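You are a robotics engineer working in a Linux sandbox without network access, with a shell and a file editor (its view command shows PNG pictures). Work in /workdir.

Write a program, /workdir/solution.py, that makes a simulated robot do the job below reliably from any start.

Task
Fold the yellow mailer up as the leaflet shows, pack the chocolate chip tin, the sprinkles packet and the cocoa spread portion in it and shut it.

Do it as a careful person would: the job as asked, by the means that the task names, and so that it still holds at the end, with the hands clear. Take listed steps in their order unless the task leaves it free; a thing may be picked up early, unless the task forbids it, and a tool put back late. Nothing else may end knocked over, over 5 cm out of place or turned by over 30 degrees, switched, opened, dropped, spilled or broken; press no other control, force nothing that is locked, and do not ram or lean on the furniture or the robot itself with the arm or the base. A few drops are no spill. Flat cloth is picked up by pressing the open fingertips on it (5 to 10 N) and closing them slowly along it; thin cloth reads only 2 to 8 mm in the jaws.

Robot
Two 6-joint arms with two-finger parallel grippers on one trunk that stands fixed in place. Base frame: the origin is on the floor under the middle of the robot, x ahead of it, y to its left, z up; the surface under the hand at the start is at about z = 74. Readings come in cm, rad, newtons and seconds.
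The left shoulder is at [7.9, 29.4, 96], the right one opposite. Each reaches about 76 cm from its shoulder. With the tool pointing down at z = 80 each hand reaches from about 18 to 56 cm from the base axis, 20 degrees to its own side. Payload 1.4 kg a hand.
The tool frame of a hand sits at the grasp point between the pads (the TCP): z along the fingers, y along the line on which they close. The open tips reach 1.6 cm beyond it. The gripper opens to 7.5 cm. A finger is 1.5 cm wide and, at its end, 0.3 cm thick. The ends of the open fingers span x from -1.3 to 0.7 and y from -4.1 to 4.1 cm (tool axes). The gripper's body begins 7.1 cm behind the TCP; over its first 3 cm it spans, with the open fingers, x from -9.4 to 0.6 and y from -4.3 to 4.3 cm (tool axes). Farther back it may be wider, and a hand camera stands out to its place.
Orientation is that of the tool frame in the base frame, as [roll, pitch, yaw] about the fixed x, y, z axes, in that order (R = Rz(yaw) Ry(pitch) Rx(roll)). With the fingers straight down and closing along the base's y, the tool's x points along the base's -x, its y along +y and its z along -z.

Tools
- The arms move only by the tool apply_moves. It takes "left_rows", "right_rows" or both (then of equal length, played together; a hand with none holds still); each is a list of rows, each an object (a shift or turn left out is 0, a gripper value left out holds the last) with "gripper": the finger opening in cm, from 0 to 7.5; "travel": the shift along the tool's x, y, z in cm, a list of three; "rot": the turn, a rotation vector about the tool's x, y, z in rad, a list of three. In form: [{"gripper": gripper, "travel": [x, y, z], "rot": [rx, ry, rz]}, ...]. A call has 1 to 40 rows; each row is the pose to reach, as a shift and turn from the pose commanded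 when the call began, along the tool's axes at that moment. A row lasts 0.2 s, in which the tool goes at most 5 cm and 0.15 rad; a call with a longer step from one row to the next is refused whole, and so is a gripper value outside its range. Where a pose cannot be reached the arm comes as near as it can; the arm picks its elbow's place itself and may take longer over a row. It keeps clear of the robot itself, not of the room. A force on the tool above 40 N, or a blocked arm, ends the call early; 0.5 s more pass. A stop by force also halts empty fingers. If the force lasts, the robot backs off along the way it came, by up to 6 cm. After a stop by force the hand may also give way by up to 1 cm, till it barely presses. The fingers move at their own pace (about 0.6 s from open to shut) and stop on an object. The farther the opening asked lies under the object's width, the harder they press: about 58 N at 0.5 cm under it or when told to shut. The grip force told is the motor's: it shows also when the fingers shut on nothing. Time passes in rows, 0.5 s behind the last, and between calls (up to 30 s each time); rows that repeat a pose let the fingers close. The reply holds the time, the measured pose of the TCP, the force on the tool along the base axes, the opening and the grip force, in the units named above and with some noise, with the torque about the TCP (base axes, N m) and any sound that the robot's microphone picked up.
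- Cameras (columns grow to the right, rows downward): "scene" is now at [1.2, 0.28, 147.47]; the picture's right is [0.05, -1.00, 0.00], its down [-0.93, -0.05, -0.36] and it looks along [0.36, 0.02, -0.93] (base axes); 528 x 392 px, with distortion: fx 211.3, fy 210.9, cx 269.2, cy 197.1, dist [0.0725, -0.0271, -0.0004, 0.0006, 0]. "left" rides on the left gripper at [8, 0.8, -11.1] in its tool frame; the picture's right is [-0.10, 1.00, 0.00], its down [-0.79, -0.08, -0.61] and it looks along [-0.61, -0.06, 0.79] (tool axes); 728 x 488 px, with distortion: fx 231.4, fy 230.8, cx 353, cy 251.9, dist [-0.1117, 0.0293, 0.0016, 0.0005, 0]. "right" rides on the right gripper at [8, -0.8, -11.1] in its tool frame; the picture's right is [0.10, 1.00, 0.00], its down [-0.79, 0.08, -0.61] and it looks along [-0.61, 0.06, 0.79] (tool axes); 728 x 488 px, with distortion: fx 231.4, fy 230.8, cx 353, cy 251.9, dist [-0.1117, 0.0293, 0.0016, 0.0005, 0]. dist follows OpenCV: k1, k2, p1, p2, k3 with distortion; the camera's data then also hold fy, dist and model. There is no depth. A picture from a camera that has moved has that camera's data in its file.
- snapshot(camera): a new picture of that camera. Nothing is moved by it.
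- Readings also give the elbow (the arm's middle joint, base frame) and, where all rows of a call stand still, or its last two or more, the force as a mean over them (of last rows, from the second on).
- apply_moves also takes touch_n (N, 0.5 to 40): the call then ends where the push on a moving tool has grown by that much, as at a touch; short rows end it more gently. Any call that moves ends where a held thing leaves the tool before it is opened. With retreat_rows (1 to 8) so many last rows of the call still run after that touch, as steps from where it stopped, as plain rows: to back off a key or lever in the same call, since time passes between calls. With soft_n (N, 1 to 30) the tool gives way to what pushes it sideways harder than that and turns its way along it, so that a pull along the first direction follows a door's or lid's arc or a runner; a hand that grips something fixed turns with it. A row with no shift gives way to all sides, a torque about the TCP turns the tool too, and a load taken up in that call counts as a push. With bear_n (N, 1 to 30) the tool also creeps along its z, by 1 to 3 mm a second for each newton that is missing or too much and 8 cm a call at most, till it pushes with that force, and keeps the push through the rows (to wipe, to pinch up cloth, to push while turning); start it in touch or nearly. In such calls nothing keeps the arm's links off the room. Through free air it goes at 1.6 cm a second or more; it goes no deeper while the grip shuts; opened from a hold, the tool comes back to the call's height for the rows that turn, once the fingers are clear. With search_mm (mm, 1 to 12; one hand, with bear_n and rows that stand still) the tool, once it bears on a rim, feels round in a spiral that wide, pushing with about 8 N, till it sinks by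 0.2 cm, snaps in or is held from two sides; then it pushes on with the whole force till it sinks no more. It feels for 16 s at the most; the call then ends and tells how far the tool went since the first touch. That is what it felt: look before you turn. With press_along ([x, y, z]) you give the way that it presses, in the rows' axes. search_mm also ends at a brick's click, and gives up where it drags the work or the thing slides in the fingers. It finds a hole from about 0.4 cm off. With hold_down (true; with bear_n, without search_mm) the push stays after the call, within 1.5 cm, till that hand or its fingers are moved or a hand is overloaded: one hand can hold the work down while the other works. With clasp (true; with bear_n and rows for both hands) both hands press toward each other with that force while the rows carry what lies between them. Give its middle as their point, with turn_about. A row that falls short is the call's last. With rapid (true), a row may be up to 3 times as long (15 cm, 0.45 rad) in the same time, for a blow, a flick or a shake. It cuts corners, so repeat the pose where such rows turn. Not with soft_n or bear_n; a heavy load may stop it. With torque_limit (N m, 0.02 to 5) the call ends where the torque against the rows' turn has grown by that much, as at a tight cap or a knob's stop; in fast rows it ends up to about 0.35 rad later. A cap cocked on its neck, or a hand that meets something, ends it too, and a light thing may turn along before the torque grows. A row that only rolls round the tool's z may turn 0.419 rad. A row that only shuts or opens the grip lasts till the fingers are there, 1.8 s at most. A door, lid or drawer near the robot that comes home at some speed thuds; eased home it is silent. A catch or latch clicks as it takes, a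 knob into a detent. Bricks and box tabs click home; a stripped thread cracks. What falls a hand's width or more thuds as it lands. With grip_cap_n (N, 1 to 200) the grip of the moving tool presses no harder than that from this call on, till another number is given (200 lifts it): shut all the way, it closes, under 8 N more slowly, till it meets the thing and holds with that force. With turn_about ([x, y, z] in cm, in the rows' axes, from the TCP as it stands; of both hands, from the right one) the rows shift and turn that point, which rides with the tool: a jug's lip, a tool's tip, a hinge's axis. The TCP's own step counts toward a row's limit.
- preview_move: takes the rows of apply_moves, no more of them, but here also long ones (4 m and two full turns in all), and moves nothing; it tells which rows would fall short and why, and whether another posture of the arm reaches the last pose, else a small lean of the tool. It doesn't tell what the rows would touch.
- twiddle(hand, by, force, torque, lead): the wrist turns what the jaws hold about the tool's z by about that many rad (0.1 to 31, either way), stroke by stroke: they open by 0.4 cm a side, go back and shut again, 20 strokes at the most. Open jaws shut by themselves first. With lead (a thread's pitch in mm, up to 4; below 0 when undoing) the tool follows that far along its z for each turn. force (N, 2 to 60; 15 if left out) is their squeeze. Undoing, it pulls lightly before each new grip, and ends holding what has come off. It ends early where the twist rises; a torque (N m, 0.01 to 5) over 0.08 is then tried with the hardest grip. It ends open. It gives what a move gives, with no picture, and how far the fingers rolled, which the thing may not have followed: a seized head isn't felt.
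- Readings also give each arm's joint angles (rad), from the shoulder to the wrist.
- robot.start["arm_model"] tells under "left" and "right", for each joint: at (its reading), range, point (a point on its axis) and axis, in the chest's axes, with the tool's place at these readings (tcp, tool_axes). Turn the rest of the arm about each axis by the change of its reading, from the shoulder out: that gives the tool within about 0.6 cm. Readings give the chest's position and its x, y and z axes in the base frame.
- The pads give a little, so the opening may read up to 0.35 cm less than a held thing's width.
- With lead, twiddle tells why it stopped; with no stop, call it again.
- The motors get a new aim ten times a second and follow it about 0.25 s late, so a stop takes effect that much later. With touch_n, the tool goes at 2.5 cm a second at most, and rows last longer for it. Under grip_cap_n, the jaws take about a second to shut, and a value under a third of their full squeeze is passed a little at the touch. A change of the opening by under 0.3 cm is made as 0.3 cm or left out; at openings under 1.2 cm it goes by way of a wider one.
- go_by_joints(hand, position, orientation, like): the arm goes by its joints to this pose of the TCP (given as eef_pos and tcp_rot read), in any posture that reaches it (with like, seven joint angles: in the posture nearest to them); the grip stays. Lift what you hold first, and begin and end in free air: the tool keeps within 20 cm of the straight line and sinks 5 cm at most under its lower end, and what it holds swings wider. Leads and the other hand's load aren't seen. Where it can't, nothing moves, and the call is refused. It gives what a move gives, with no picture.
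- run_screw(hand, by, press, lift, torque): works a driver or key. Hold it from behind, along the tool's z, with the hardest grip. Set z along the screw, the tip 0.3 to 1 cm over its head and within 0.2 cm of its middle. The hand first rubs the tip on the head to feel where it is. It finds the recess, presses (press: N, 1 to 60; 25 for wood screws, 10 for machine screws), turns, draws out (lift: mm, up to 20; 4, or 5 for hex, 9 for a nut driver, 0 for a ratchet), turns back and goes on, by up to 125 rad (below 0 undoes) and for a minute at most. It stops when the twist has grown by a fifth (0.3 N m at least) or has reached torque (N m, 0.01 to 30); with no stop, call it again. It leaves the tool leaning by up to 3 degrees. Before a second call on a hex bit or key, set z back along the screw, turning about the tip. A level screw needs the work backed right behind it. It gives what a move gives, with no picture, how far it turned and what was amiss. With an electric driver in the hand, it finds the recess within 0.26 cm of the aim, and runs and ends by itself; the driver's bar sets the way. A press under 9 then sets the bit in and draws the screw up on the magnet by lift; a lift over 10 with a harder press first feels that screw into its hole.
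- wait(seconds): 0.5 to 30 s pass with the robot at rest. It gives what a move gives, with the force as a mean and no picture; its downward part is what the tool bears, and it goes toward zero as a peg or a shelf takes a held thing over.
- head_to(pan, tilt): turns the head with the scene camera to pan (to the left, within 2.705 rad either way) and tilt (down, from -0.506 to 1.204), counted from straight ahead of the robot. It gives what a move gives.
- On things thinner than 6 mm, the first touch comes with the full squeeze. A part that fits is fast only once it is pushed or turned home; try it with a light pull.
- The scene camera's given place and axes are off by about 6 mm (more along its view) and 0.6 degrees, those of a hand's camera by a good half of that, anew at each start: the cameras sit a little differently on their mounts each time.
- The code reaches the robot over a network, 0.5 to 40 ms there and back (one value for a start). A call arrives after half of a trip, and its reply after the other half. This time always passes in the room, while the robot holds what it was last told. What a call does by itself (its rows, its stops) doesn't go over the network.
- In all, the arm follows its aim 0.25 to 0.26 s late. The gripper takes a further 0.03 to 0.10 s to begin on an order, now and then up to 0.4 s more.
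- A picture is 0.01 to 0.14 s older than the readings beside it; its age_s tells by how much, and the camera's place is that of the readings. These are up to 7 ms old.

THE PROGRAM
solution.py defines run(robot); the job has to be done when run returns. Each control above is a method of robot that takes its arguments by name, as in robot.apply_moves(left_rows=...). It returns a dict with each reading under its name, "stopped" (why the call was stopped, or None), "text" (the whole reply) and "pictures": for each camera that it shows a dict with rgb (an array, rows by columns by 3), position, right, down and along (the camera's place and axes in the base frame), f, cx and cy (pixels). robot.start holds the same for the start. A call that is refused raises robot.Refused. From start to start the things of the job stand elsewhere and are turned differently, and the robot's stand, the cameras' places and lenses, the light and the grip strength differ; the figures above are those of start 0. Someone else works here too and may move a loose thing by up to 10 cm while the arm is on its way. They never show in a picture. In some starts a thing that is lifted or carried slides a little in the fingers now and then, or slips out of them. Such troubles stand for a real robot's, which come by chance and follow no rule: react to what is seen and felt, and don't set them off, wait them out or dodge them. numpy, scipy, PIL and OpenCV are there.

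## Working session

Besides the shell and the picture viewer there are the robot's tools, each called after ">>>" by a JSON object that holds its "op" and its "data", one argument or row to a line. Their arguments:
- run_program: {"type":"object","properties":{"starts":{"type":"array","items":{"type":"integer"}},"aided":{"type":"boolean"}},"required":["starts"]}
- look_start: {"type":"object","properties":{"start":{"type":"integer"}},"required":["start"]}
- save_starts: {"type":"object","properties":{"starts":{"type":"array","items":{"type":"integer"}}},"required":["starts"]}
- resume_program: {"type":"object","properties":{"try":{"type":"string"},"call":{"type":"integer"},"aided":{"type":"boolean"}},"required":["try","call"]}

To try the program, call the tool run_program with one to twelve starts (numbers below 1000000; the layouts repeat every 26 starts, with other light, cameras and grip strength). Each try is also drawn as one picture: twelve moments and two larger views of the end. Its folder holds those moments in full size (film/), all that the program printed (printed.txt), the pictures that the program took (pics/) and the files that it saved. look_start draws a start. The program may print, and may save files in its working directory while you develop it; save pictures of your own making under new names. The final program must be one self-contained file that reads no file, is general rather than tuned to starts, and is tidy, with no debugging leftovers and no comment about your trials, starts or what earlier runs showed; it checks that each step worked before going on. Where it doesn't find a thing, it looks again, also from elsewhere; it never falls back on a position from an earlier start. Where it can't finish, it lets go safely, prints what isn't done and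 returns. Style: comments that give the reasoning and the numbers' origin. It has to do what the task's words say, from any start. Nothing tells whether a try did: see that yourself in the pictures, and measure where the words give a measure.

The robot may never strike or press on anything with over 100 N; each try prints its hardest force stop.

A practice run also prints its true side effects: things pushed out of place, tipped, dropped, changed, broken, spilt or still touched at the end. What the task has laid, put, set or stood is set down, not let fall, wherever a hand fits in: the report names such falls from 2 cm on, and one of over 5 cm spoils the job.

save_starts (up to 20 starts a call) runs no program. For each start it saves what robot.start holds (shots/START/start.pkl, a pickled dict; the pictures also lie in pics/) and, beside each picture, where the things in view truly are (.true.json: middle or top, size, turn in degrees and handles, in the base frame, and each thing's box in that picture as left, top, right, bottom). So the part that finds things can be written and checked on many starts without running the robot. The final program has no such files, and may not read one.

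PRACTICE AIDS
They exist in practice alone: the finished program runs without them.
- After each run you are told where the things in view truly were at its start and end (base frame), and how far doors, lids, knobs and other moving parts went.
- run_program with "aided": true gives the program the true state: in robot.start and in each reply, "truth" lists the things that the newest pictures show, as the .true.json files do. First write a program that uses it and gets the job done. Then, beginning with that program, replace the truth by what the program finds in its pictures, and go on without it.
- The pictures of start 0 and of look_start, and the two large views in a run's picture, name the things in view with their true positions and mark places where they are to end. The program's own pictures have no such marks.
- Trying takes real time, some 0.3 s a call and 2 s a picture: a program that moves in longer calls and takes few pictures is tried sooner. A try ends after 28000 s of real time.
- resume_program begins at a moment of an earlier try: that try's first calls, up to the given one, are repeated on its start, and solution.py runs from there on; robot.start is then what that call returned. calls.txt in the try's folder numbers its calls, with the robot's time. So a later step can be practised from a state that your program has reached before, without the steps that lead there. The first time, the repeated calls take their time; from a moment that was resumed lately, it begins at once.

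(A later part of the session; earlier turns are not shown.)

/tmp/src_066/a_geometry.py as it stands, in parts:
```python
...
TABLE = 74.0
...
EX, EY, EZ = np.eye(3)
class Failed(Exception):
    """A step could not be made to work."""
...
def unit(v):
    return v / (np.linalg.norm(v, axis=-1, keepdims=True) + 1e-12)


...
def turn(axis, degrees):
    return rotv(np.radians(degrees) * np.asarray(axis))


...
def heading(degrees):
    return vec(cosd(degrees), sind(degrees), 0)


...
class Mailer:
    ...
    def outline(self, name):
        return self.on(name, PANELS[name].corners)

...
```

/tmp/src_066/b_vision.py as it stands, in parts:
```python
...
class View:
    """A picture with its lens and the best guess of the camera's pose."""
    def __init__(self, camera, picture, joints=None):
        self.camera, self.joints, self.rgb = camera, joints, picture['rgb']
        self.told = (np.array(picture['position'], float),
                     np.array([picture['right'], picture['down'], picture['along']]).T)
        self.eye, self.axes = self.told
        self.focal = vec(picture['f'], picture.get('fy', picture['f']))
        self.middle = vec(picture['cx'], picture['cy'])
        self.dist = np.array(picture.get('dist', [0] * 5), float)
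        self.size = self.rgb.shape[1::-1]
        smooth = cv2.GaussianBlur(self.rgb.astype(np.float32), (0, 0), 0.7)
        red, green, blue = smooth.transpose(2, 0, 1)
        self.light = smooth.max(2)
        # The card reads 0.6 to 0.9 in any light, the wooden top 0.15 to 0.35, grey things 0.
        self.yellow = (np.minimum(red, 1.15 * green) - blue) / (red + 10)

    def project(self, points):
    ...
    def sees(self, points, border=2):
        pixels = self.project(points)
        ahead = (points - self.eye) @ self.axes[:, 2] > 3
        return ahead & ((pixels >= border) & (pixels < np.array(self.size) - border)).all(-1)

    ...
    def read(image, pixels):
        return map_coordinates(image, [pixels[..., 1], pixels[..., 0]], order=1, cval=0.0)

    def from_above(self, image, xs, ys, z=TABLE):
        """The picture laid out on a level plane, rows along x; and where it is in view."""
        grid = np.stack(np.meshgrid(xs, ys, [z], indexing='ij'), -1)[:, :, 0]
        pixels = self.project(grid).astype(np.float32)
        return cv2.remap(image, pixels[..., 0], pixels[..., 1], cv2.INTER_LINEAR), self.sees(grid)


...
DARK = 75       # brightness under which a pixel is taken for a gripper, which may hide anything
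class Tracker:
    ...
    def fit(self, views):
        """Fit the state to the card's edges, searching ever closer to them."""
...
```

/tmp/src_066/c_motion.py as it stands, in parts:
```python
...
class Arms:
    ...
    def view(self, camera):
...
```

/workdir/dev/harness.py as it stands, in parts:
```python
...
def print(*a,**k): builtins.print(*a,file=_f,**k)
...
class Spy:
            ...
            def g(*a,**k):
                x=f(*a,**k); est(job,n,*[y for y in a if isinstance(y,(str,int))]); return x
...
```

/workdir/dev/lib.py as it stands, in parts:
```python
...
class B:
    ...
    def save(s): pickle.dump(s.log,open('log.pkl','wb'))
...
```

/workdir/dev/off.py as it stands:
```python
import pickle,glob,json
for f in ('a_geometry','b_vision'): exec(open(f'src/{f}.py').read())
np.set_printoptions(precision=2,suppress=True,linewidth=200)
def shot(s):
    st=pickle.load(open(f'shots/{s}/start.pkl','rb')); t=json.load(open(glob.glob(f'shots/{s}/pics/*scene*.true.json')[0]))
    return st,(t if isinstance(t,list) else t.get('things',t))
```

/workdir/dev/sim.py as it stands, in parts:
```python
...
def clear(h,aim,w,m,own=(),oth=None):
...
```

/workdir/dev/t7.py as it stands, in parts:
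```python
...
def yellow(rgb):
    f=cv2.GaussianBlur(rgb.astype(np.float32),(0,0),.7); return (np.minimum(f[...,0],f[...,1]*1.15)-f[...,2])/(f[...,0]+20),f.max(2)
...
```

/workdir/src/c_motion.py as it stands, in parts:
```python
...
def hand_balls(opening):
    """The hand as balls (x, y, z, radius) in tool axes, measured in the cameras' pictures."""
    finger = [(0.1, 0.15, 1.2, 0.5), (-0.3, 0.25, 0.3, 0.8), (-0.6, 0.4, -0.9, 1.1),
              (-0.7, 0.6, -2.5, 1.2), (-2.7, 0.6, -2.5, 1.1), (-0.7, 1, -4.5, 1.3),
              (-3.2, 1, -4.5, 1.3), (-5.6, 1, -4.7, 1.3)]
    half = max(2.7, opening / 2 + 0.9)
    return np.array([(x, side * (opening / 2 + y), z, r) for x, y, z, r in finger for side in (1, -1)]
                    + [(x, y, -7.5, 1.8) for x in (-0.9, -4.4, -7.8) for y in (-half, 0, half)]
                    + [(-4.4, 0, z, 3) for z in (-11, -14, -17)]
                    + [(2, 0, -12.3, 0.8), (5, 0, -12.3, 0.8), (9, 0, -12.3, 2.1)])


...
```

View /workdir/v/a.png

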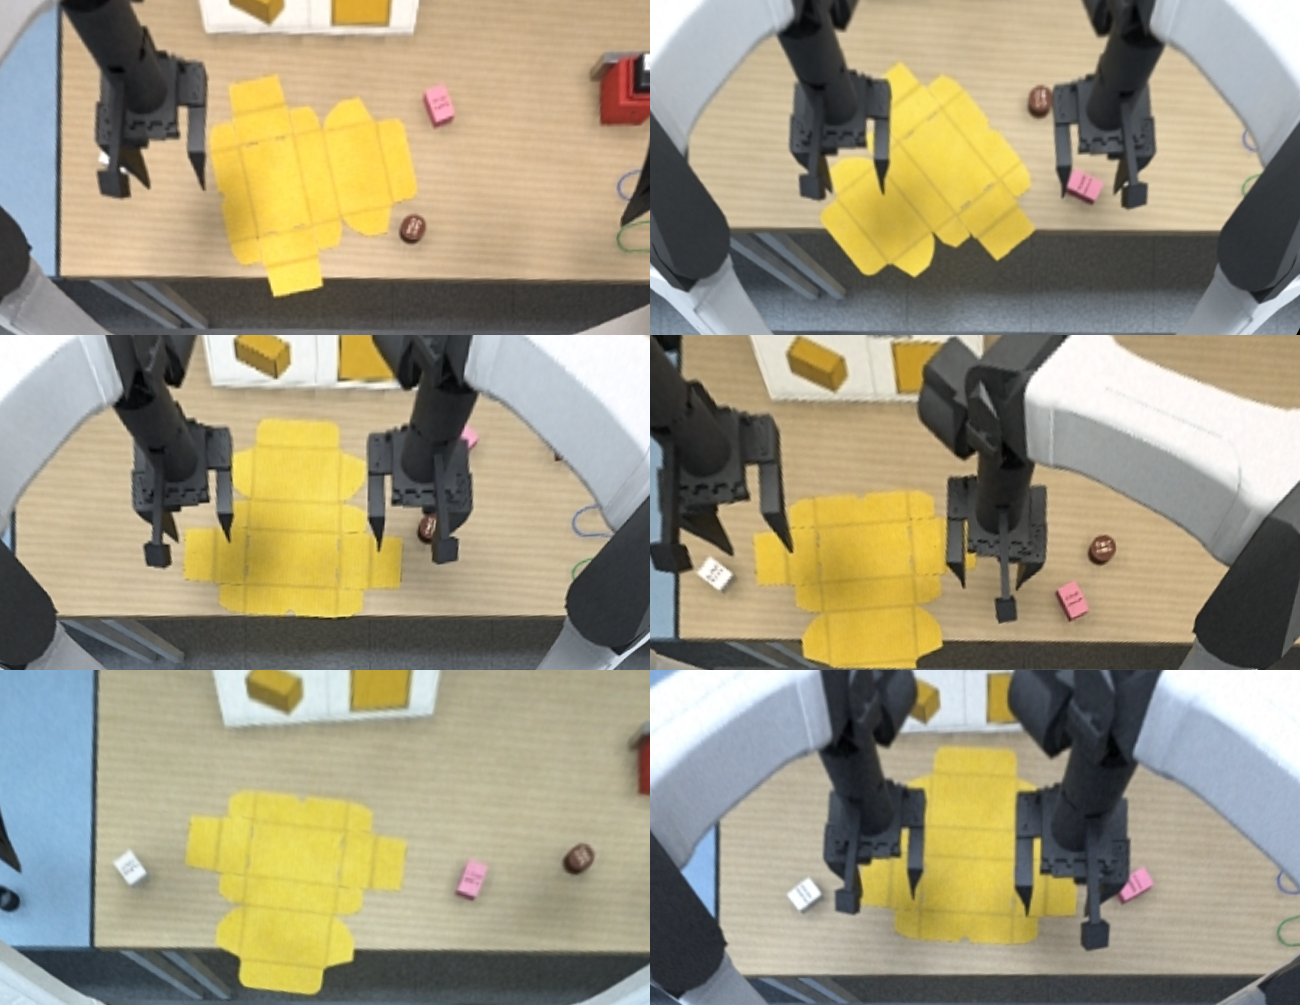

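View /workdir/v/b.png

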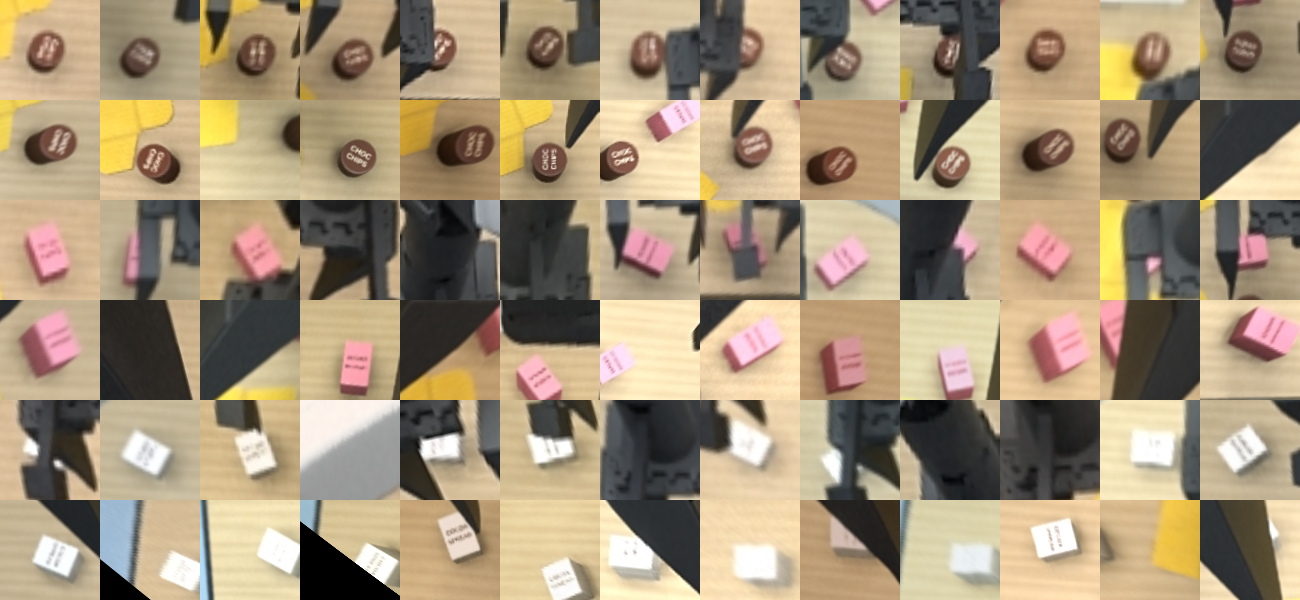

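```bash
cd /workdir && cat > /tmp/t4.py <<'E'
exec(open('dev/off.py').read())
import matplotlib; matplotlib.use('Agg'); import matplotlib.pyplot as plt
fig,ax=plt.subplots(1,2,figsize=(13,6.5))
def feats(v):
    sm=cv2.GaussianBlur(v.rgb.astype(np.float32),(0,0),.7); L=np.log(sm+8)
    F=np.dstack([L[...,0]-L[...,1],L[...,2]-L[...,1],L[...,1]])
    pts=np.array([(x,y,74) for x in np.arange(40,70,.7) for y in np.arange(-48,45,.7)]); px=v.project(pts[v.sees(pts)]).astype(int)
    f=F[px[:,1],px[:,0]]; y=v.yellow[px[:,1],px[:,0]]; ok=(y>.07)&(y<.45)&(v.light[px[:,1],px[:,0]]>90)
    return F-np.median(f[ok],0),f[ok]-np.median(f[ok],0),np.median(y[ok])
ys=[]
for s in range(40):
    st=pickle.load(open(f'shots/{s}/start.pkl','rb'))
    for c in('scene','left','right'):
        t=json.load(open(glob.glob(f'shots/{s}/pics/*{c}*.true.json')[0])); t=t if isinstance(t,list) else t['things']
        v=View(c,st['pictures'][c]); F,w,y=feats(v); ys.append(y)
        def pl(f,col,n):
            f=f[np.random.randint(len(f),size=n)]; ax[0].plot(f[:,0],f[:,1],'.',c=col,ms=2); ax[1].plot(f[:,0],f[:,2],'.',c=col,ms=2)
        pl(F.reshape(-1,3),'.7',40); pl(w,'orange',25)
        for x in t:
            col={'chocolate chip tin':'k','sprinkles packet':'m','cocoa spread portion':'b'}.get(x['name'])
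            if col:
                l,tp,r,b=x['box']; w4,h4=(r-l)//4,(b-tp)//4; f=F[tp+h4:b-h4,l+w4:r-w4].reshape(-1,3)
                if len(f): pl(f,col,30)
ax[0].set_xlim(-.5,.9); ax[0].set_ylim(-.5,.7); ax[1].set_xlim(-.5,.9); ax[0].grid(); ax[1].grid(); plt.tight_layout(); plt.savefig('v/a.png',dpi=90); print(np.percentile(ys,[0,5,50,95,100]))
E
python3 /tmp/t4.py
```

```text
Traceback (most recent call last):
  File "/tmp/t4.py", line 2, in <module>
    import matplotlib; matplotlib.use('Agg'); import matplotlib.pyplot as plt
    ^^^^^^^^^^^^^^^^^
ModuleNotFoundError: No module named 'matplotlib'
```

View /workdir/v/a.png

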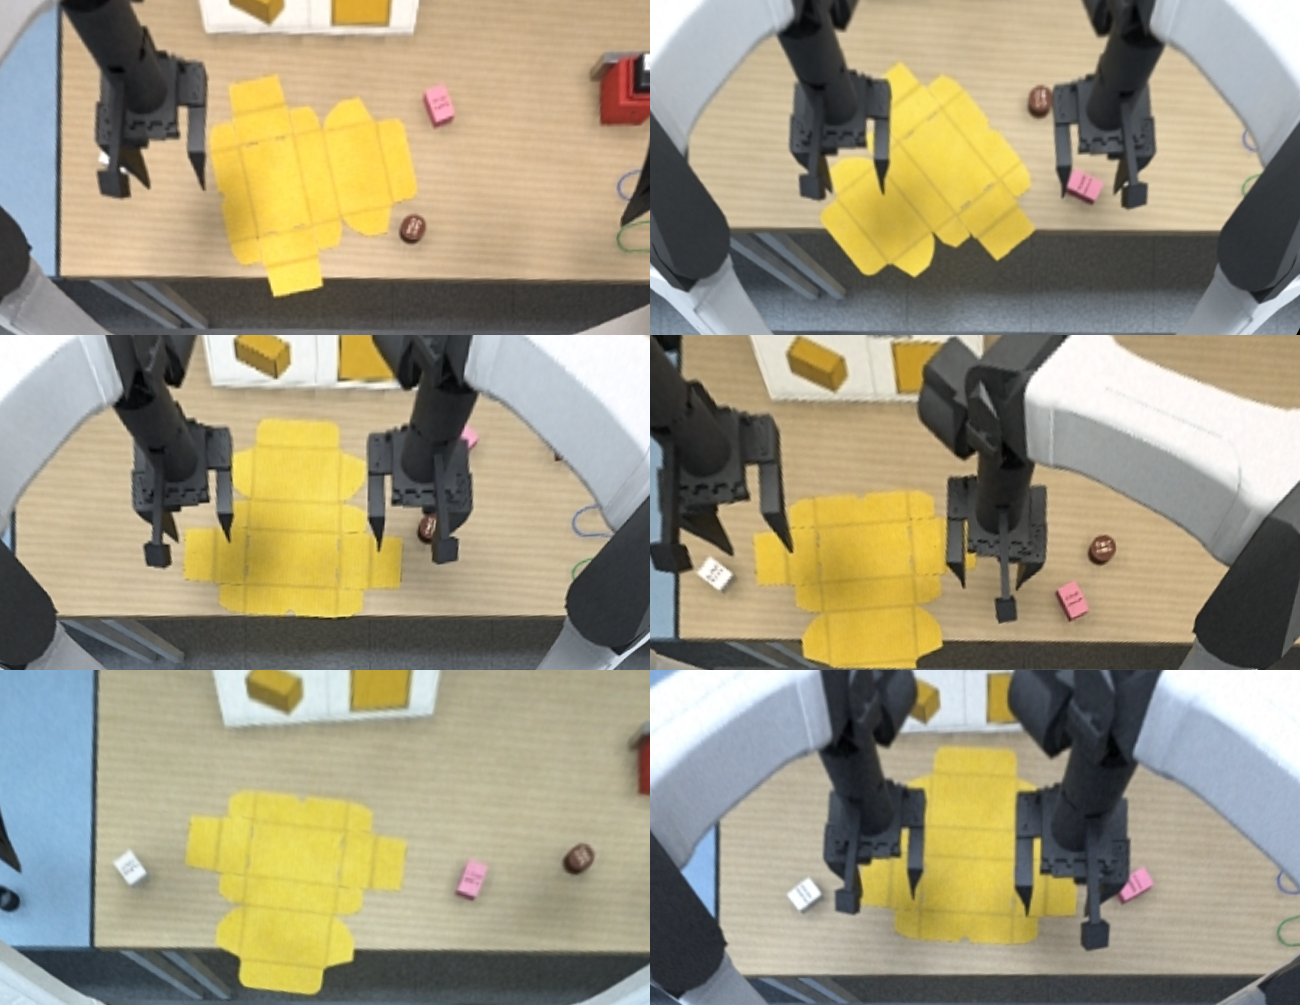

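```bash
cd /workdir && python3 - <<'E'
s=open('/tmp/t4.py').read()
s=s.replace("import matplotlib; matplotlib.use('Agg'); import matplotlib.pyplot as plt\nfig,ax=plt.subplots(1,2,figsize=(13,6.5))","""im=np.full((480,1120,3),255,np.uint8); C={'.7':(180,180,180),'orange':(0,160,255),'k':(0,0,0),'m':(255,0,255),'b':(255,0,0)}
for k in np.arange(-.4,.9,.2):
    for o in(0,560): cv2.line(im,(int((k+.5)*400)+o,0),(int((k+.5)*400)+o,480),(200,255,200)); cv2.putText(im,f'{k:.1f}',(int((k+.5)*400)+o,475),0,.4,(0,0,0))
    cv2.line(im,(0,int((.7-k)*400)),(560,int((.7-k)*400)),(200,255,200)); cv2.putText(im,f'{k:.1f}',(0,int((.7-k)*400)),0,.4,(0,0,0))
for k in np.arange(-2,.6,.5): cv2.line(im,(560,int((.7-k)*150)),(1120,int((.7-k)*150)),(200,255,200)); cv2.putText(im,f'{k:.1f}',(560,int((.7-k)*150)),0,.4,(0,0,0))""")
s=s.replace("; ax[0].plot(f[:,0],f[:,1],'.',c=col,ms=2); ax[1].plot(f[:,0],f[:,2],'.',c=col,ms=2)","\n            for a,b,l in f: cv2.circle(im,(int((min(a,.88)+.5)*400),int((.7-b)*400)),1,C[col],-1); cv2.circle(im,(int((a+.5)*400)+560,int((.7-l)*150)),1,C[col],-1)")
s=s[:s.index('ax[0].set_xlim')]+"cv2.imwrite('v/a.png',im); print(np.percentile(ys,[0,5,50,95,100]))"
open('/tmp/t4.py','w').write(s)
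E
python3 /tmp/t4.py
```

```text
Traceback (most recent call last):
  File "/tmp/t4.py", line 26, in <module>
    l,tp,r,b=x['box']; w4,h4=(r-l)//4,(b-tp)//4; f=F[tp+h4:b-h4,l+w4:r-w4].reshape(-1,3)
             ~^^^^^^^
KeyError: 'box'
```

```bash
cd /workdir && sed -i "s/            if col:/            if col and 'box' in x:/" /tmp/t4.py && python3 /tmp/t4.py
```

```text
[0.12 0.18 0.25 0.31 0.33]
```

View /workdir/v/a.png

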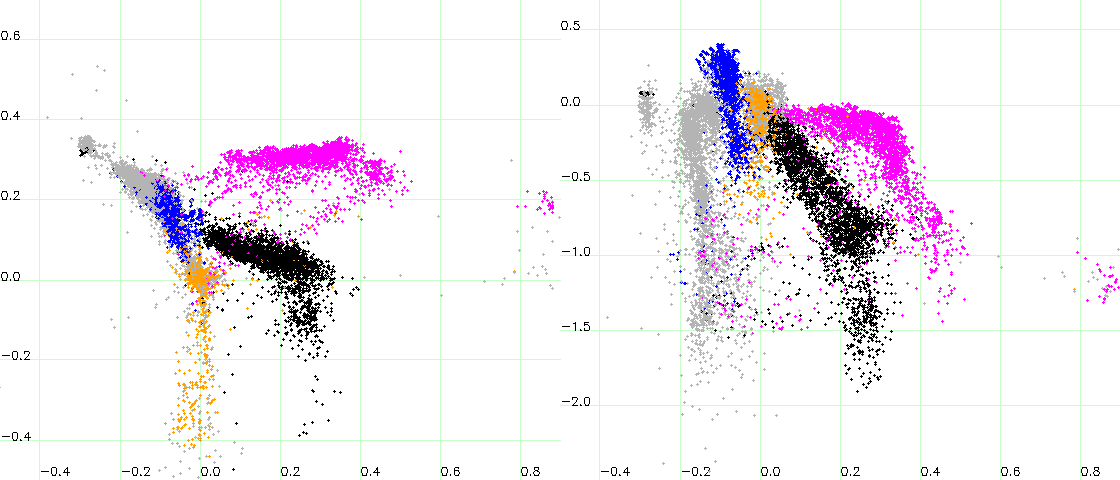

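```bash
cd /workdir && cat > src/b_vision_items.py <<'E'


# ---------------------------------------------------------------- the things to pack
class Item:
    """Its size, and the bounds of its colour as against_wood() gives it."""

    def __init__(self, name, width, length, height, low, high):
        self.name, self.width, self.length, self.height = name, width, length, height
        self.low, self.high, self.round = low, high, width == length
        if self.round:
            self.rim = np.array([heading(a) for a in range(0, 360, 15)]) * width / 2
        else:
            self.rim = np.array([(a * width, b * length, 0) for a in (-0.5, 0.5) for b in (-0.5, 0.5)])


ITEMS = (Item('chocolate chip tin', 5.0, 5.0, 2.2, (0.06, -0.35, -2.5), (0.45, 0.15, -0.25)),
         Item('sprinkles packet', 4.0, 6.5, 2.0, (0.02, 0.16, -1.5), (0.65, 0.5, 0.3)),
         Item('cocoa spread portion', 4.2, 5.6, 1.8, (-0.19, 0.08, -0.6), (0.02, 0.3, 0.8)))


def against_wood(view):
    """Each pixel's redness, blueness and brightness (logarithms of red / green, blue / green and
    green), less those of the wooden top. That takes out the light and the camera's colour cast."""
    red, green, blue = np.log(view.smooth + 8).transpose(2, 0, 1)
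    colour = np.dstack([red - green, blue - green, green, view.yellow, view.light])
    top, seen = view.from_above(colour[..., :3].copy(), np.arange(40, 70), np.arange(-48, 45))
    (yellow, light), _ = zip(*(view.from_above(image, np.arange(40, 70), np.arange(-48, 45))
                               for image in (view.yellow, view.light)))
    wood = seen & (yellow > 0.07) & (yellow < 0.42) & (light > DARK)
    if not wood.any():
        raise Failed('the table is not in view')
    return colour[..., :3] - np.median(top[wood], 0)


def fit_outline(item, points, eye):
    """Misfit, middle and yaw of the item whose top and foot, seen from the eye, fill this outline."""
    ways = np.array([heading(a) for a in range(0, 360, 10)])
    extent = (points @ ways.T).max(0)
    # The third unknown lets a blurred outline lie a little outside or inside all round.
    design, middle, fits = ways + EZ, points.mean(0), []
    shrink = item.height / (eye[2] - TABLE)
    for yaw in range(0, 1 if item.round else 180):
        top = middle + item.rim @ turn(EZ, yaw).T
        error = extent - (np.r_[top, top + shrink * (eye - top)] @ ways.T).max(0)
        step = np.linalg.lstsq(design, error, rcond=None)[0]
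        fits.append((np.hypot((error - design @ step).std(), 0.5 * step[2]), middle[:2] + step[:2], yaw))
    return min(fits, key=lambda fit: fit[0])


def find_item(view, item):
    """Middle (x, y) and yaw of the patch of the item's colour and shape that lies on wood or card."""
    cell, top = 0.15, TABLE + item.height
    xs, ys = np.arange(22, 82, cell), np.arange(-65, 65, cell)
    colour, seen = view.from_above(against_wood(view), xs, ys, top)
    ground = (abs(colour[..., 0]) < 0.25) & (colour[..., 1] < 0.07) & (colour[..., 2] > -1.2)
    mask = (seen & ((colour > item.low) & (colour < item.high)).all(2)).astype(np.uint8)
    # Closing fills the print on the item; opening removes the coloured fringes of other things.
    for operation, size in ((cv2.MORPH_CLOSE, 9), (cv2.MORPH_OPEN, 7)):
        mask = cv2.morphologyEx(mask, operation, cv2.getStructuringElement(cv2.MORPH_ELLIPSE, (size, size)))
    fits = []
    for contour in cv2.findContours(mask, cv2.RETR_EXTERNAL, cv2.CHAIN_APPROX_NONE)[0]:
        hull = cv2.convexHull(contour)[:, 0]
        around = contour[:, 0] + 1.2 / cell * unit(contour[:, 0] - hull.mean(0))
        if 12 < cv2.contourArea(hull) * cell ** 2 < 60 and view.read(1.0 * ground, around).mean() > 0.55:
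            fits.append(fit_outline(item, np.c_[xs[hull[:, 1]], ys[hull[:, 0]], [top] * len(hull)], view.eye))
    best = min(fits, key=lambda fit: fit[0], default=(1,))
    return best[1:] if best[0] < 0.3 else None
E
python3 - <<'E'
s=open('/workdir/src/b_vision.py').read()
s=s.replace('''        smooth = cv2.GaussianBlur(self.rgb.astype(np.float32), (0, 0), 0.7)
        red, green, blue = smooth.transpose(2, 0, 1)
        self.light = smooth.max(2)''','''        self.smooth = cv2.GaussianBlur(self.rgb.astype(np.float32), (0, 0), 0.7)
        red, green, blue = self.smooth.transpose(2, 0, 1)
        self.light = self.smooth.max(2)''')
open('/workdir/src/b_vision.py','w').write(s)
s=open('/workdir/src/b_vision_items.py').read()
i=s.index("    colour = np.dstack([red - green"); j=s.index("def fit_outline")
s=s[:i]+'''    colour = np.dstack([red - green, blue - green, green])
    wooden = (view.yellow > 0.07) & (view.yellow < 0.42) & (view.light > DARK)
    top, seen = view.from_above(np.dstack([colour, wooden]), np.arange(40, 70), np.arange(-48, 45))
    wood = top[seen & (top[..., 3] > 0.9), :3]
    if not len(wood):
        raise Failed('the table is not in view')
    return colour - np.median(wood, 0)


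'''+s[j:]
open('/workdir/src/b_vision_items.py','w').write(s)
s=open('/workdir/dev/off.py').read().replace("'b_vision')","'b_vision','b_vision_items')"); open('/workdir/dev/off.py','w').write(s)
E
ls src/*.py; cat > /tmp/t5.py <<'E'
exec(open('dev/off.py').read())
fo=fit_outline; last=[]
def fit_outline(*a): r=fo(*a); last.append(round(float(r[0]),2)); return r
from PIL import Image
miss=[]
for c in('scene','left','right'):
  for it in ITEMS:
    E=[];bad=[]
    for s in range(40):
        st,t=shot(s); v=View(c,st['pictures'][c]); last.clear()
        tr=[x for f in glob.glob(f'shots/{s}/pics/*.true.json') for x in (lambda j:j if isinstance(j,list) else j['things'])(json.load(open(f))) if x['name']==it.name][0]
        try: r=find_item(v,it)
        except Failed: r=None
        if r is None:
            if v.sees(np.array(tr['centre'])): cx,cy,_=tr['centre']; miss.append(v.from_above(v.rgb,cx+np.linspace(8,-8,64),cy+np.linspace(8,-8,64),76)[0])
            continue
        e=np.linalg.norm(r[0]-tr['centre'][:2]); E.append((e,abs((r[1]-tr['yaw']+90)%180-90),min(last)))
        if e>(2.5 if c=='scene' else 7): bad.append((s,r[0].round(),tr['centre'][:2],last[:]))
    if E: print(c,it.name,len(E),np.median(E,0),np.max(E,0),bad)
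miss+=[miss[0]*0]*(-len(miss)%20); Image.fromarray(np.vstack([np.hstack(miss[i:i+20]) for i in range(0,len(miss),20)])).save('v/a.png')
E
time python3 /tmp/t5.py
```

```text
src/a_geometry.py
src/b_vision.py
src/b_vision_items.py
src/c_motion.py
src/e_job.py
scene chocolate chip tin 30 [ 0.96 42.    0.08] [ 2.28 85.    0.26] []
scene sprinkles packet 9 [0.85 2.   0.26] [2.03 4.   0.3 ] []
scene cocoa spread portion 19 [0.93 1.   0.2 ] [2.31 6.   0.29] []
left chocolate chip tin 30 [ 2.44 42.    0.1 ] [ 6.13 85.    0.24] []
left sprinkles packet 20 [2.43 3.   0.21] [5.27 4.   0.29] []
left cocoa spread portion 26 [1.61 3.   0.21] [4.07 6.   0.29] []
right chocolate chip tin 31 [ 1.22 37.    0.09] [ 5.16 81.    0.3 ] []
right sprinkles packet 18 [1.12 2.5  0.2 ] [4.32 7.   0.27] []
right cocoa spread portion 14 [2.11 2.   0.22] [13.69  7.    0.3 ] [(8, array([44., 55.]), [42.9, 41.3], [0.74, 0.23]), (35, array([69., 32.]), [61.6, 29.9], [0.24, 0.37])]
real	0m59.703s
user	0m51.554s
sys	0m9.276s
```

View /workdir/v/a.png

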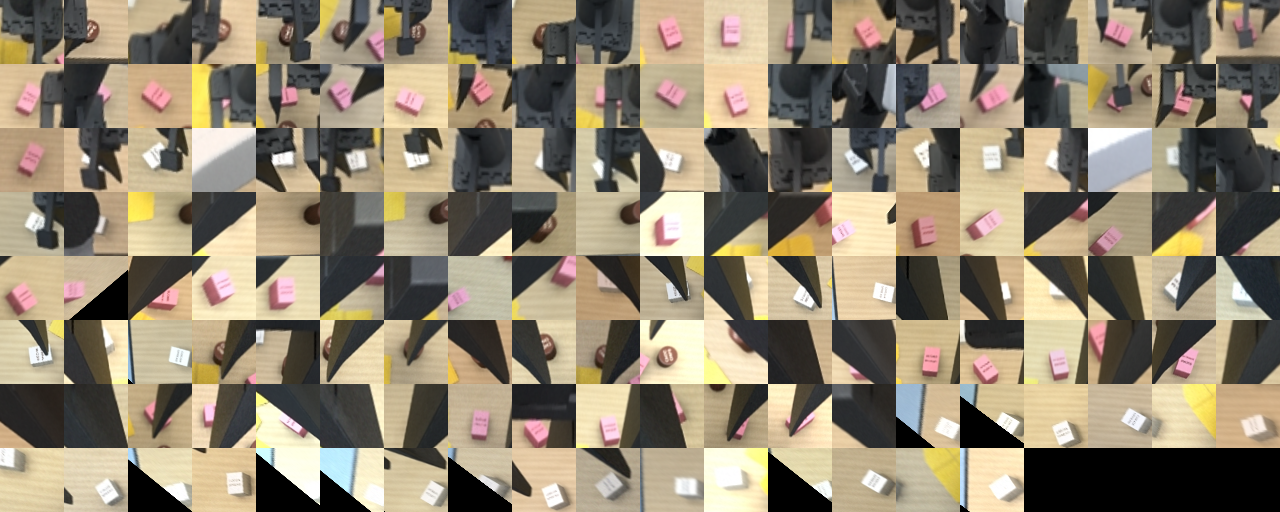

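```bash
cd /workdir && cat > /tmp/t6.py <<'E'
exec(open('dev/off.py').read())
fo=fit_outline; got=[]
def fit_outline(*a): r=fo(*a); got.append((r,a)); return r
for it in ITEMS[1:]:
  for c in ('scene','right' if it is ITEMS[1] else 'left'):
    out=[]
    for s in (0,1,2,4,6,7,8,12,16,19,20,25,30):
        st,t=shot(s); v=View(c,st['pictures'][c]); got.clear(); find_item(v,it)
        if not got: continue
        r,a=min(got,key=lambda g:g[0][0])
        P,eye=a[1],a[2]; ways=np.array([heading(x) for x in range(0,360,10)]); ext=(P@ways.T).max(0)
        R=turn(EZ,r[2]); mid=np.r_[r[1],P[0,2]]; sh=it.height/(eye[2]-74)
        top=mid+it.rim@R.T; err=ext-(np.r_[top,top+sh*(eye-top)]@ways.T).max(0)
        l=ways@R; D=np.c_[ways[:,:2],abs(l[:,0])/2,abs(l[:,1])/2,1-abs(l[:,0])-abs(l[:,1])]
        x=np.linalg.lstsq(D,err,rcond=None)[0]; out.append([r[0],*x[2:],(err-D@x).std()])
    print(it.name,c,len(out),np.median(out,0),np.std(out,0))
E
python3 /tmp/t6.py
```

```text
sprinkles packet scene 10 [ 0.3  -0.35 -0.3   1.    0.07] [0.05 0.27 0.28 0.42 0.03]
sprinkles packet right 11 [ 0.25 -0.26 -0.52  0.68  0.07] [0.11 0.45 0.43 0.37 0.07]
cocoa spread portion scene 13 [ 0.32 -0.2   0.22  1.01  0.12] [0.16 0.87 0.64 0.51 0.09]
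cocoa spread portion left 13 [ 0.19 -0.23 -0.12  0.84  0.08] [0.14 0.52 0.55 0.42 0.09]
```

```bash
cd /workdir && python3 - <<'E'
s=open('src/b_vision_items.py').read()
i=s.index("        if self.round:"); j=s.index("\n\nITEMS")
s=s[:i]+'''        self.radius = width / 2 if self.round else 0.9      # corners look this round in a picture
        self.core = np.array([(a * (width / 2 - self.radius), b * (length / 2 - self.radius), 0)
                              for a in (-1, 1) for b in (-1, 1)])
'''+s[j:]
s=s.replace("top = middle + item.rim @","top = middle + item.core @").replace("extent = (points @ ways.T).max(0)","extent = (points @ ways.T).max(0) - item.radius + 0.1")
open('src/b_vision_items.py','w').write(s)
E
python3 /tmp/t5.py
```

```text
scene chocolate chip tin 31 [ 1.01 42.    0.08] [ 2.48 85.    0.28] []
scene sprinkles packet 23 [1.03 3.   0.16] [2.61 8.   0.29] [(22, array([ 54., -34.]), [51.7, -34.0], [0.21])]
scene cocoa spread portion 22 [1.04 2.5  0.15] [ 2.32 12.    0.3 ] []
left chocolate chip tin 30 [ 2.36 42.    0.11] [ 6.22 85.    0.25] []
left sprinkles packet 27 [2.41 2.   0.13] [5.31 6.   0.29] []
left cocoa spread portion 30 [1.77 3.   0.13] [ 4.56 11.    0.27] []
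right chocolate chip tin 30 [ 1.19 39.5   0.09] [ 5.18 81.    0.14] []
right sprinkles packet 25 [1.87 3.   0.1 ] [ 4.34 10.    0.24] []
right cocoa spread portion 24 [2.56 3.   0.18] [8.09 8.   0.3 ] [(35, array([69., 32.]), [61.6, 29.9], [0.23, 0.4])]
```

View /workdir/v/a.png

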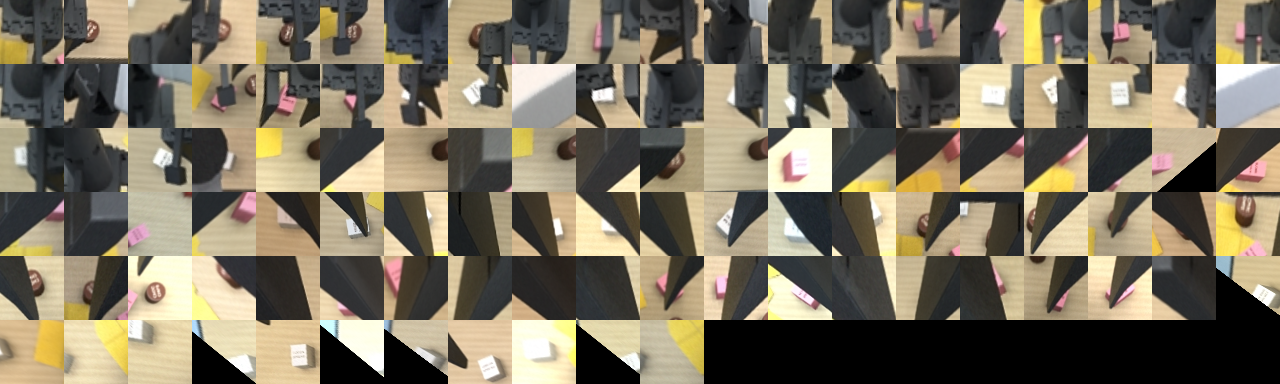

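```bash
cd /workdir && cat > /tmp/t7.py <<'E'
exec(open('dev/off.py').read())
from PIL import Image
fo=fit_outline; last=[]
def fit_outline(*a): r=fo(*a); last.append((round(float(r[0]),2),r[1].round().tolist())); return r
ims=[]; it=ITEMS[2]
for s in range(40):
    st,t=shot(s); v=View('scene',st['pictures']['scene']); last.clear()
    tr=[x for x in t if x['name']==it.name]
    if not tr: continue
    r=find_item(v,it)
    if r is None or min(last)[0]>.2:
        cx,cy,_=tr[0]['centre']; g=(cx+np.linspace(7,-7,90),cy+np.linspace(7,-7,90),76); c=v.from_above(against_wood(v),*g)[0]
        m=((c>it.low)&(c<it.high)); ims.append(np.vstack([v.from_above(v.rgb,*g)[0],(m*255).astype(np.uint8)])); print(s,last)
Image.fromarray(np.hstack(ims)).save('v/a.png')
for s in range(40):
    st,t=shot(s); o=[]
    for c in('scene','left','right'):
        v=View(c,st['pictures'][c]); im,seen=v.from_above(v.smooth,np.arange(40,70),np.arange(-48,45)); o.append(int(np.percentile(im[seen][:,2],80)))
    if max(o[1:])>205: print(s,o,end='; ')
E
python3 /tmp/t7.py
```

```text
0 [(0.42, [58.0, 26.0]), (0.43, [49.0, -61.0])]
3 [(0.54, [50.0, -19.0]), (0.22, [44.0, 29.0])]
4 [(0.43, [51.0, 17.0]), (0.51, [42.0, 37.0])]
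5 [(0.41, [44.0, -10.0]), (0.54, [37.0, 0.0])]
6 [(0.66, [79.0, -55.0]), (0.42, [43.0, 2.0])]
7 [(0.22, [44.0, 36.0])]
8 [(0.39, [57.0, 26.0]), (0.5, [55.0, -11.0]), (0.3, [44.0, 42.0])]
9 []
10 [(0.44, [43.0, 1.0]), (0.61, [37.0, 13.0])]
12 [(0.55, [72.0, -60.0]), (0.48, [42.0, 2.0])]
13 [(0.29, [37.0, 43.0])]
14 [(0.51, [53.0, 20.0]), (0.45, [52.0, -10.0])]
15 []
17 [(0.35, [47.0, 23.0])]
20 [(0.24, [38.0, 13.0])]
22 [(0.74, [81.0, -18.0])]
24 [(0.33, [43.0, 39.0])]
26 [(0.48, [54.0, 42.0])]
31 [(0.71, [80.0, -35.0])]
32 [(0.45, [56.0, 53.0]), (0.44, [43.0, 6.0])]
35 []
37 []
39 []
1 [178, 226, 174]; 25 [166, 133, 227]; 26 [174, 193, 208]; 33 [147, 173, 219]; 
```

View /workdir/v/a.png

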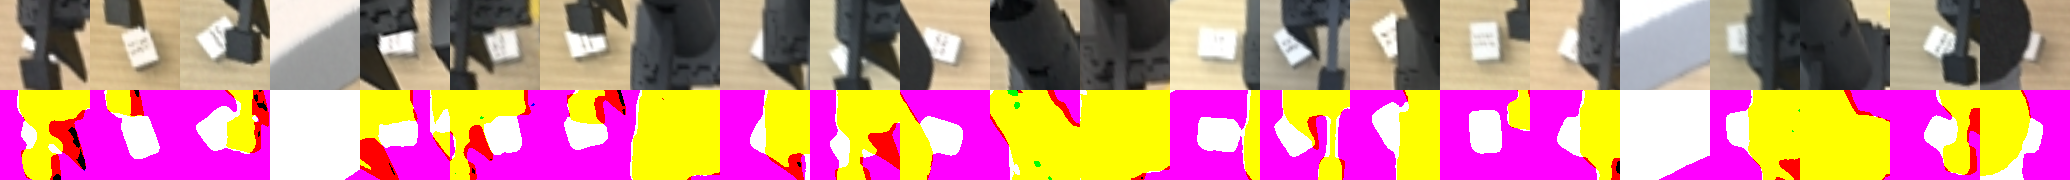

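```bash
cd /workdir && for f in x7 x11 x12 x13 x14 x15 x19; do echo "--- $f"; cat dev/$f.py 2>/dev/null | cut -c1-260 | grep -v "^def trial\|A,T,r=job"; done
```

```text
--- x7
    global WATCH; WATCH=False
    trace(job,'carry','fold_front','fold_back','bring_blank')
    def wait(**k):
        x=r.__getattr__('wait')(**k); A.view('right'); A.view('scene'); r.say('held',tipat(job,'right')); return x
    r.wait=wait
    job.calibrate(); job.bring_blank(vec(job.edge+9.3,0,0),-90); keep(job,'flat')
    job.fold_front(); job.stand_by('right'); job.look('left','scene')
    job.carry(vec(51,4,0),90,-1); keep(job,'O2')
    job.fold_back(); job.stand_by('right'); job.look('left','scene'); keep(job,'back')
    job.carry(vec(max(42,job.edge+5),0,0),-90,1); job.stand_by('left'); job.look('scene'); keep(job,'O1')
--- x11
def draw_lid(job,hand,angle=99):
    self=job; s, mailer = -SIDE[hand], self.mailer
    ahead = mailer.yaw + 90
    axes = tool_axes(ahead + 100 * s, 55, ahead + 70 * s)
    far = pad(np.sign(axes[:, 1] @ heading(ahead)), OPEN)
    def at(angle, u, point=TIP):
        return Aim(mailer.bent({'back': angle}).on(('wing', s), vec(s * u, 18.5, 0)), axes, point)
    now = mailer.angles['back']
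    self.arms.swing({hand: at(now, 17.5)}, grip={hand: OPEN})
    self.arms.move({hand: [at(now, 12), at(now, 11.5, far), at(angle, 11.5, far)]}, rest=2)
    return [at(82, 12), at(82, 17.5)]
    hand='left'; V=-2.4
    def lean(t): return tool_axes(ahead+180,t,ahead+90*s)@turn(EY,-12)
    def bent(a,phi): return m.bent({('outer',s):a,('rim',s):min(phi*.8,90),('inner',s):phi-min(phi*.8,90)})
    def up(R,w): return pad(np.sign(R[:,1]@heading(ahead+90*s)),w)
    def show(*a): A.view(hand); r.say(*a,tipat(job,hand))
    path=[];ws=[]
    for a in(20,30,40,50,60,70,80,90):
        w=np.interp(a,[50,90],[0,6.2]); gap=np.interp(a,[0,40,60],[1.5,.5,.3])
        path.append(Aim(bent(a,0).on(('inner',s),vec(s*20.2,V,-gap)),lean(50),up(lean(50),w))); ws.append(w)
    def over(p): return Aim(bent(90,p).on(('inner',s),vec(s*20.2,V,-.15)),lean(50),up(lean(50),6.2))
    A.move({hand:path},grip={hand:ws},step=1)
    A.move({hand:[over(p) for p in(15,30,45,60,75)]},step=1); show('75')
    def wedge(p):
        b=bent(90,p); P=b.on(('inner',s),vec(s*20.2,V,-.08)); Q=b.on(('outer',s),vec(s*11.5,V,-.08)); d=P-Q; w=np.linalg.norm(d)
        return Aim((P+Q)/2,lean(np.degrees(np.arcsin(d[2]/w)) if p<170 else 0)),w
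    a,w=wedge(100); A.move({hand:a},grip={hand:w},step=.7); show(100)
    job.leave_wall(o,5); show('free')
    out=draw_lid(job,o); A.view(o); show('lid'); keep(job,'lid')
    for ps in((110,),(120,),(135,),(150,),(165,)):
        path,ws=zip(*map(wedge,ps)); A.move({hand:list(path)},grip={hand:ws},step=.7); show(ps)
    A.move({hand:wedge(180)[0]},grip={hand:0},rest=5); show('pinch'); keep(job,'pinch')
    A.set_grip(hand,2.5); show('open')
--- x12
    hand='left'; V=-1.0
    def show(*a): print(r.n,*a,tipat(job,hand),r.ang['rim',s],r.ang['inner',s],round(r.ang['rim',s]+r.ang['inner',s],1),'front',r.ang['front'],r.ang['outer',s],r.pose)
    A.set_grip(hand,3.5); A.view(hand); show('open')
    a=A.actual(hand); A.move({hand:[a,Aim(a.tip+8*EZ-2*EX,a.axes)]}); show('up')
    r.wait(seconds=10); show('10s')
    T.expect_pose(r.pose[0],r.pose[1],.1,1); m=job.mailer; ahead=m.yaw+90
    R=tool_axes(ahead+110,40,ahead-50)
    def at(z,f=0): return Aim(m.at(s*9.3,V,z),R,vec(.6,0,1.0),force=(0,0,-f))
    A.move({hand:at(9)},grip={hand:0}); A.view(hand); A.move({hand:at(6.6)},step=.5); show('over')
    for f in(2,4,7,10,15,20):
        A.move({hand:at(6.1,f)},rest=3,step=.3); show(f)
    A.view(hand)
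    A.move({hand:[at(6.1),at(9)]}); show('off'); A.view(hand)
--- x13
    for aim in (Aim(m.at(-8.9,3,1.2),tool_axes(180,10,0)),Aim(m.at(-8.9,9,1.5),tool_axes(180,40,0)),Aim(m.at(-2,0,1.5),tool_axes(90,40,-90)),Aim(m.at(-15,0,1.5),tool_axes(90,40,-90)),Aim(m.at(-21.5,4,1.5),tool_axes(180,35,0))):
        A.swing({h:aim.shifted(3*EZ)},grip={h:OPEN}); A.move({h:aim}); v=job.look(h)[0]; mm=job.mailer
        print(v.eye,v.project(np.array([mm.at(-8.9,-3,0),mm.at(-8.9,3,0),mm.at(-21.9,-3,0),mm.at(-21.9,3,0)])).round().tolist())
        pickle.dump((v,mm.centre,mm.axes),open(f'v{r.n}.pkl','wb')) if 0 else None
--- x14
    trace(job,'fold_ear','hold_wall','leave_wall','raise_side','roll_side','seat_tabs','press_ears','press_rim')
    hand='left'; s=-1
    T.loosen(.4,1.5); T.expect_angle('back',76,8); T.expect_angle('lid',1,2); T.expect_angle('front',86,5)
    for k in(1,-1):
        for n in('front ear','back ear'): T.expect_angle((n,k),80,6)
    job.look('right'); est(job)
    job.press_ears('right'); print(tipat(job,'right')); T.loosen(.3,1); job.look('right'); est(job); keep(job,'pressed')
    job.roll_side('left'); A.view('left'); keep(job,'rolled')
    job.seat_tabs('left'); A.view('left'); keep(job,'seated')
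    if r.ang['rim',s]<60: return
    job.let_go('left',7); job.look('left'); est(job)
    job.press_rim('left',0,27); print('clicks',A.clicks,tipat(job,'left')); A.view('left'); job.let_go('left'); job.look('left')
    job.let_go('right'); job.stand_by('right'); job.look('scene'); keep(job,'left side')
--- x15
def latched(T,s):
    for n in('outer','rim','inner'): T.expect_angle((n,s),90,.5)
    for n in('front ear','back ear'): T.expect_angle((n,s),90,.5)
def verbose(job,hand):
    A,r=job.arms,job.robot; s=-SIDE[hand]; mv=A.move
    def move(*a,**k):
        mv(*a,**k); print(' ',r.n,tipat(job,hand),'g',A.reply[hand+'_grasp_force'],'t',r.ang['rim',s],'phi',round(r.ang['rim',s]+r.ang['inner',s],1),'o',r.ang['outer',s],'front',r.ang['front'],r.pose,'tilt',round(np.degrees(np.arcsin(A.actual(hand).axes[2,1]))
    A.move=move
    trace(job,'hold_wall','leave_wall','raise_side','roll_side','seat_tabs','fold_ear','press_rim')
    for ear in('front ear','back ear'): T.expect_angle((ear,1),66,8)
    job.hold_wall('left')
    for ear in('front ear','back ear'): job.fold_ear('right',ear,158); T.loosen(.3,1); job.look('right')
    est(job); keep(job,'refolded')
    job.raise_side('right'); T.loosen(.3,1); job.look('left'); est(job); job.roll_side('right'); A.view('right'); keep(job,'rolled')
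    if r.ang['outer',1]<80: return
    verbose(job,'right')
    print(job.seat_tabs('right')); del A.move; A.view('right'); job.let_go('right',7); latched(T,1)
    job.stand_by('right'); job.leave_wall('left',-5); job.stand_by('left'); T.loosen(.5,3); job.look('scene'); est(job); keep(job,'sides')
--- x19
    filmy(job,'right',['left'],'lid','flap',('wing',1),('wing',-1))
    job.bend_lid(); job.look('left','right'); est(job); keep(job,'bent')
    if r.ang['lid']<30: return
    job.tuck_flap(); del A.move; r.wait(seconds=5); job.stand_by('right'); job.look('scene','left'); est(job)
```

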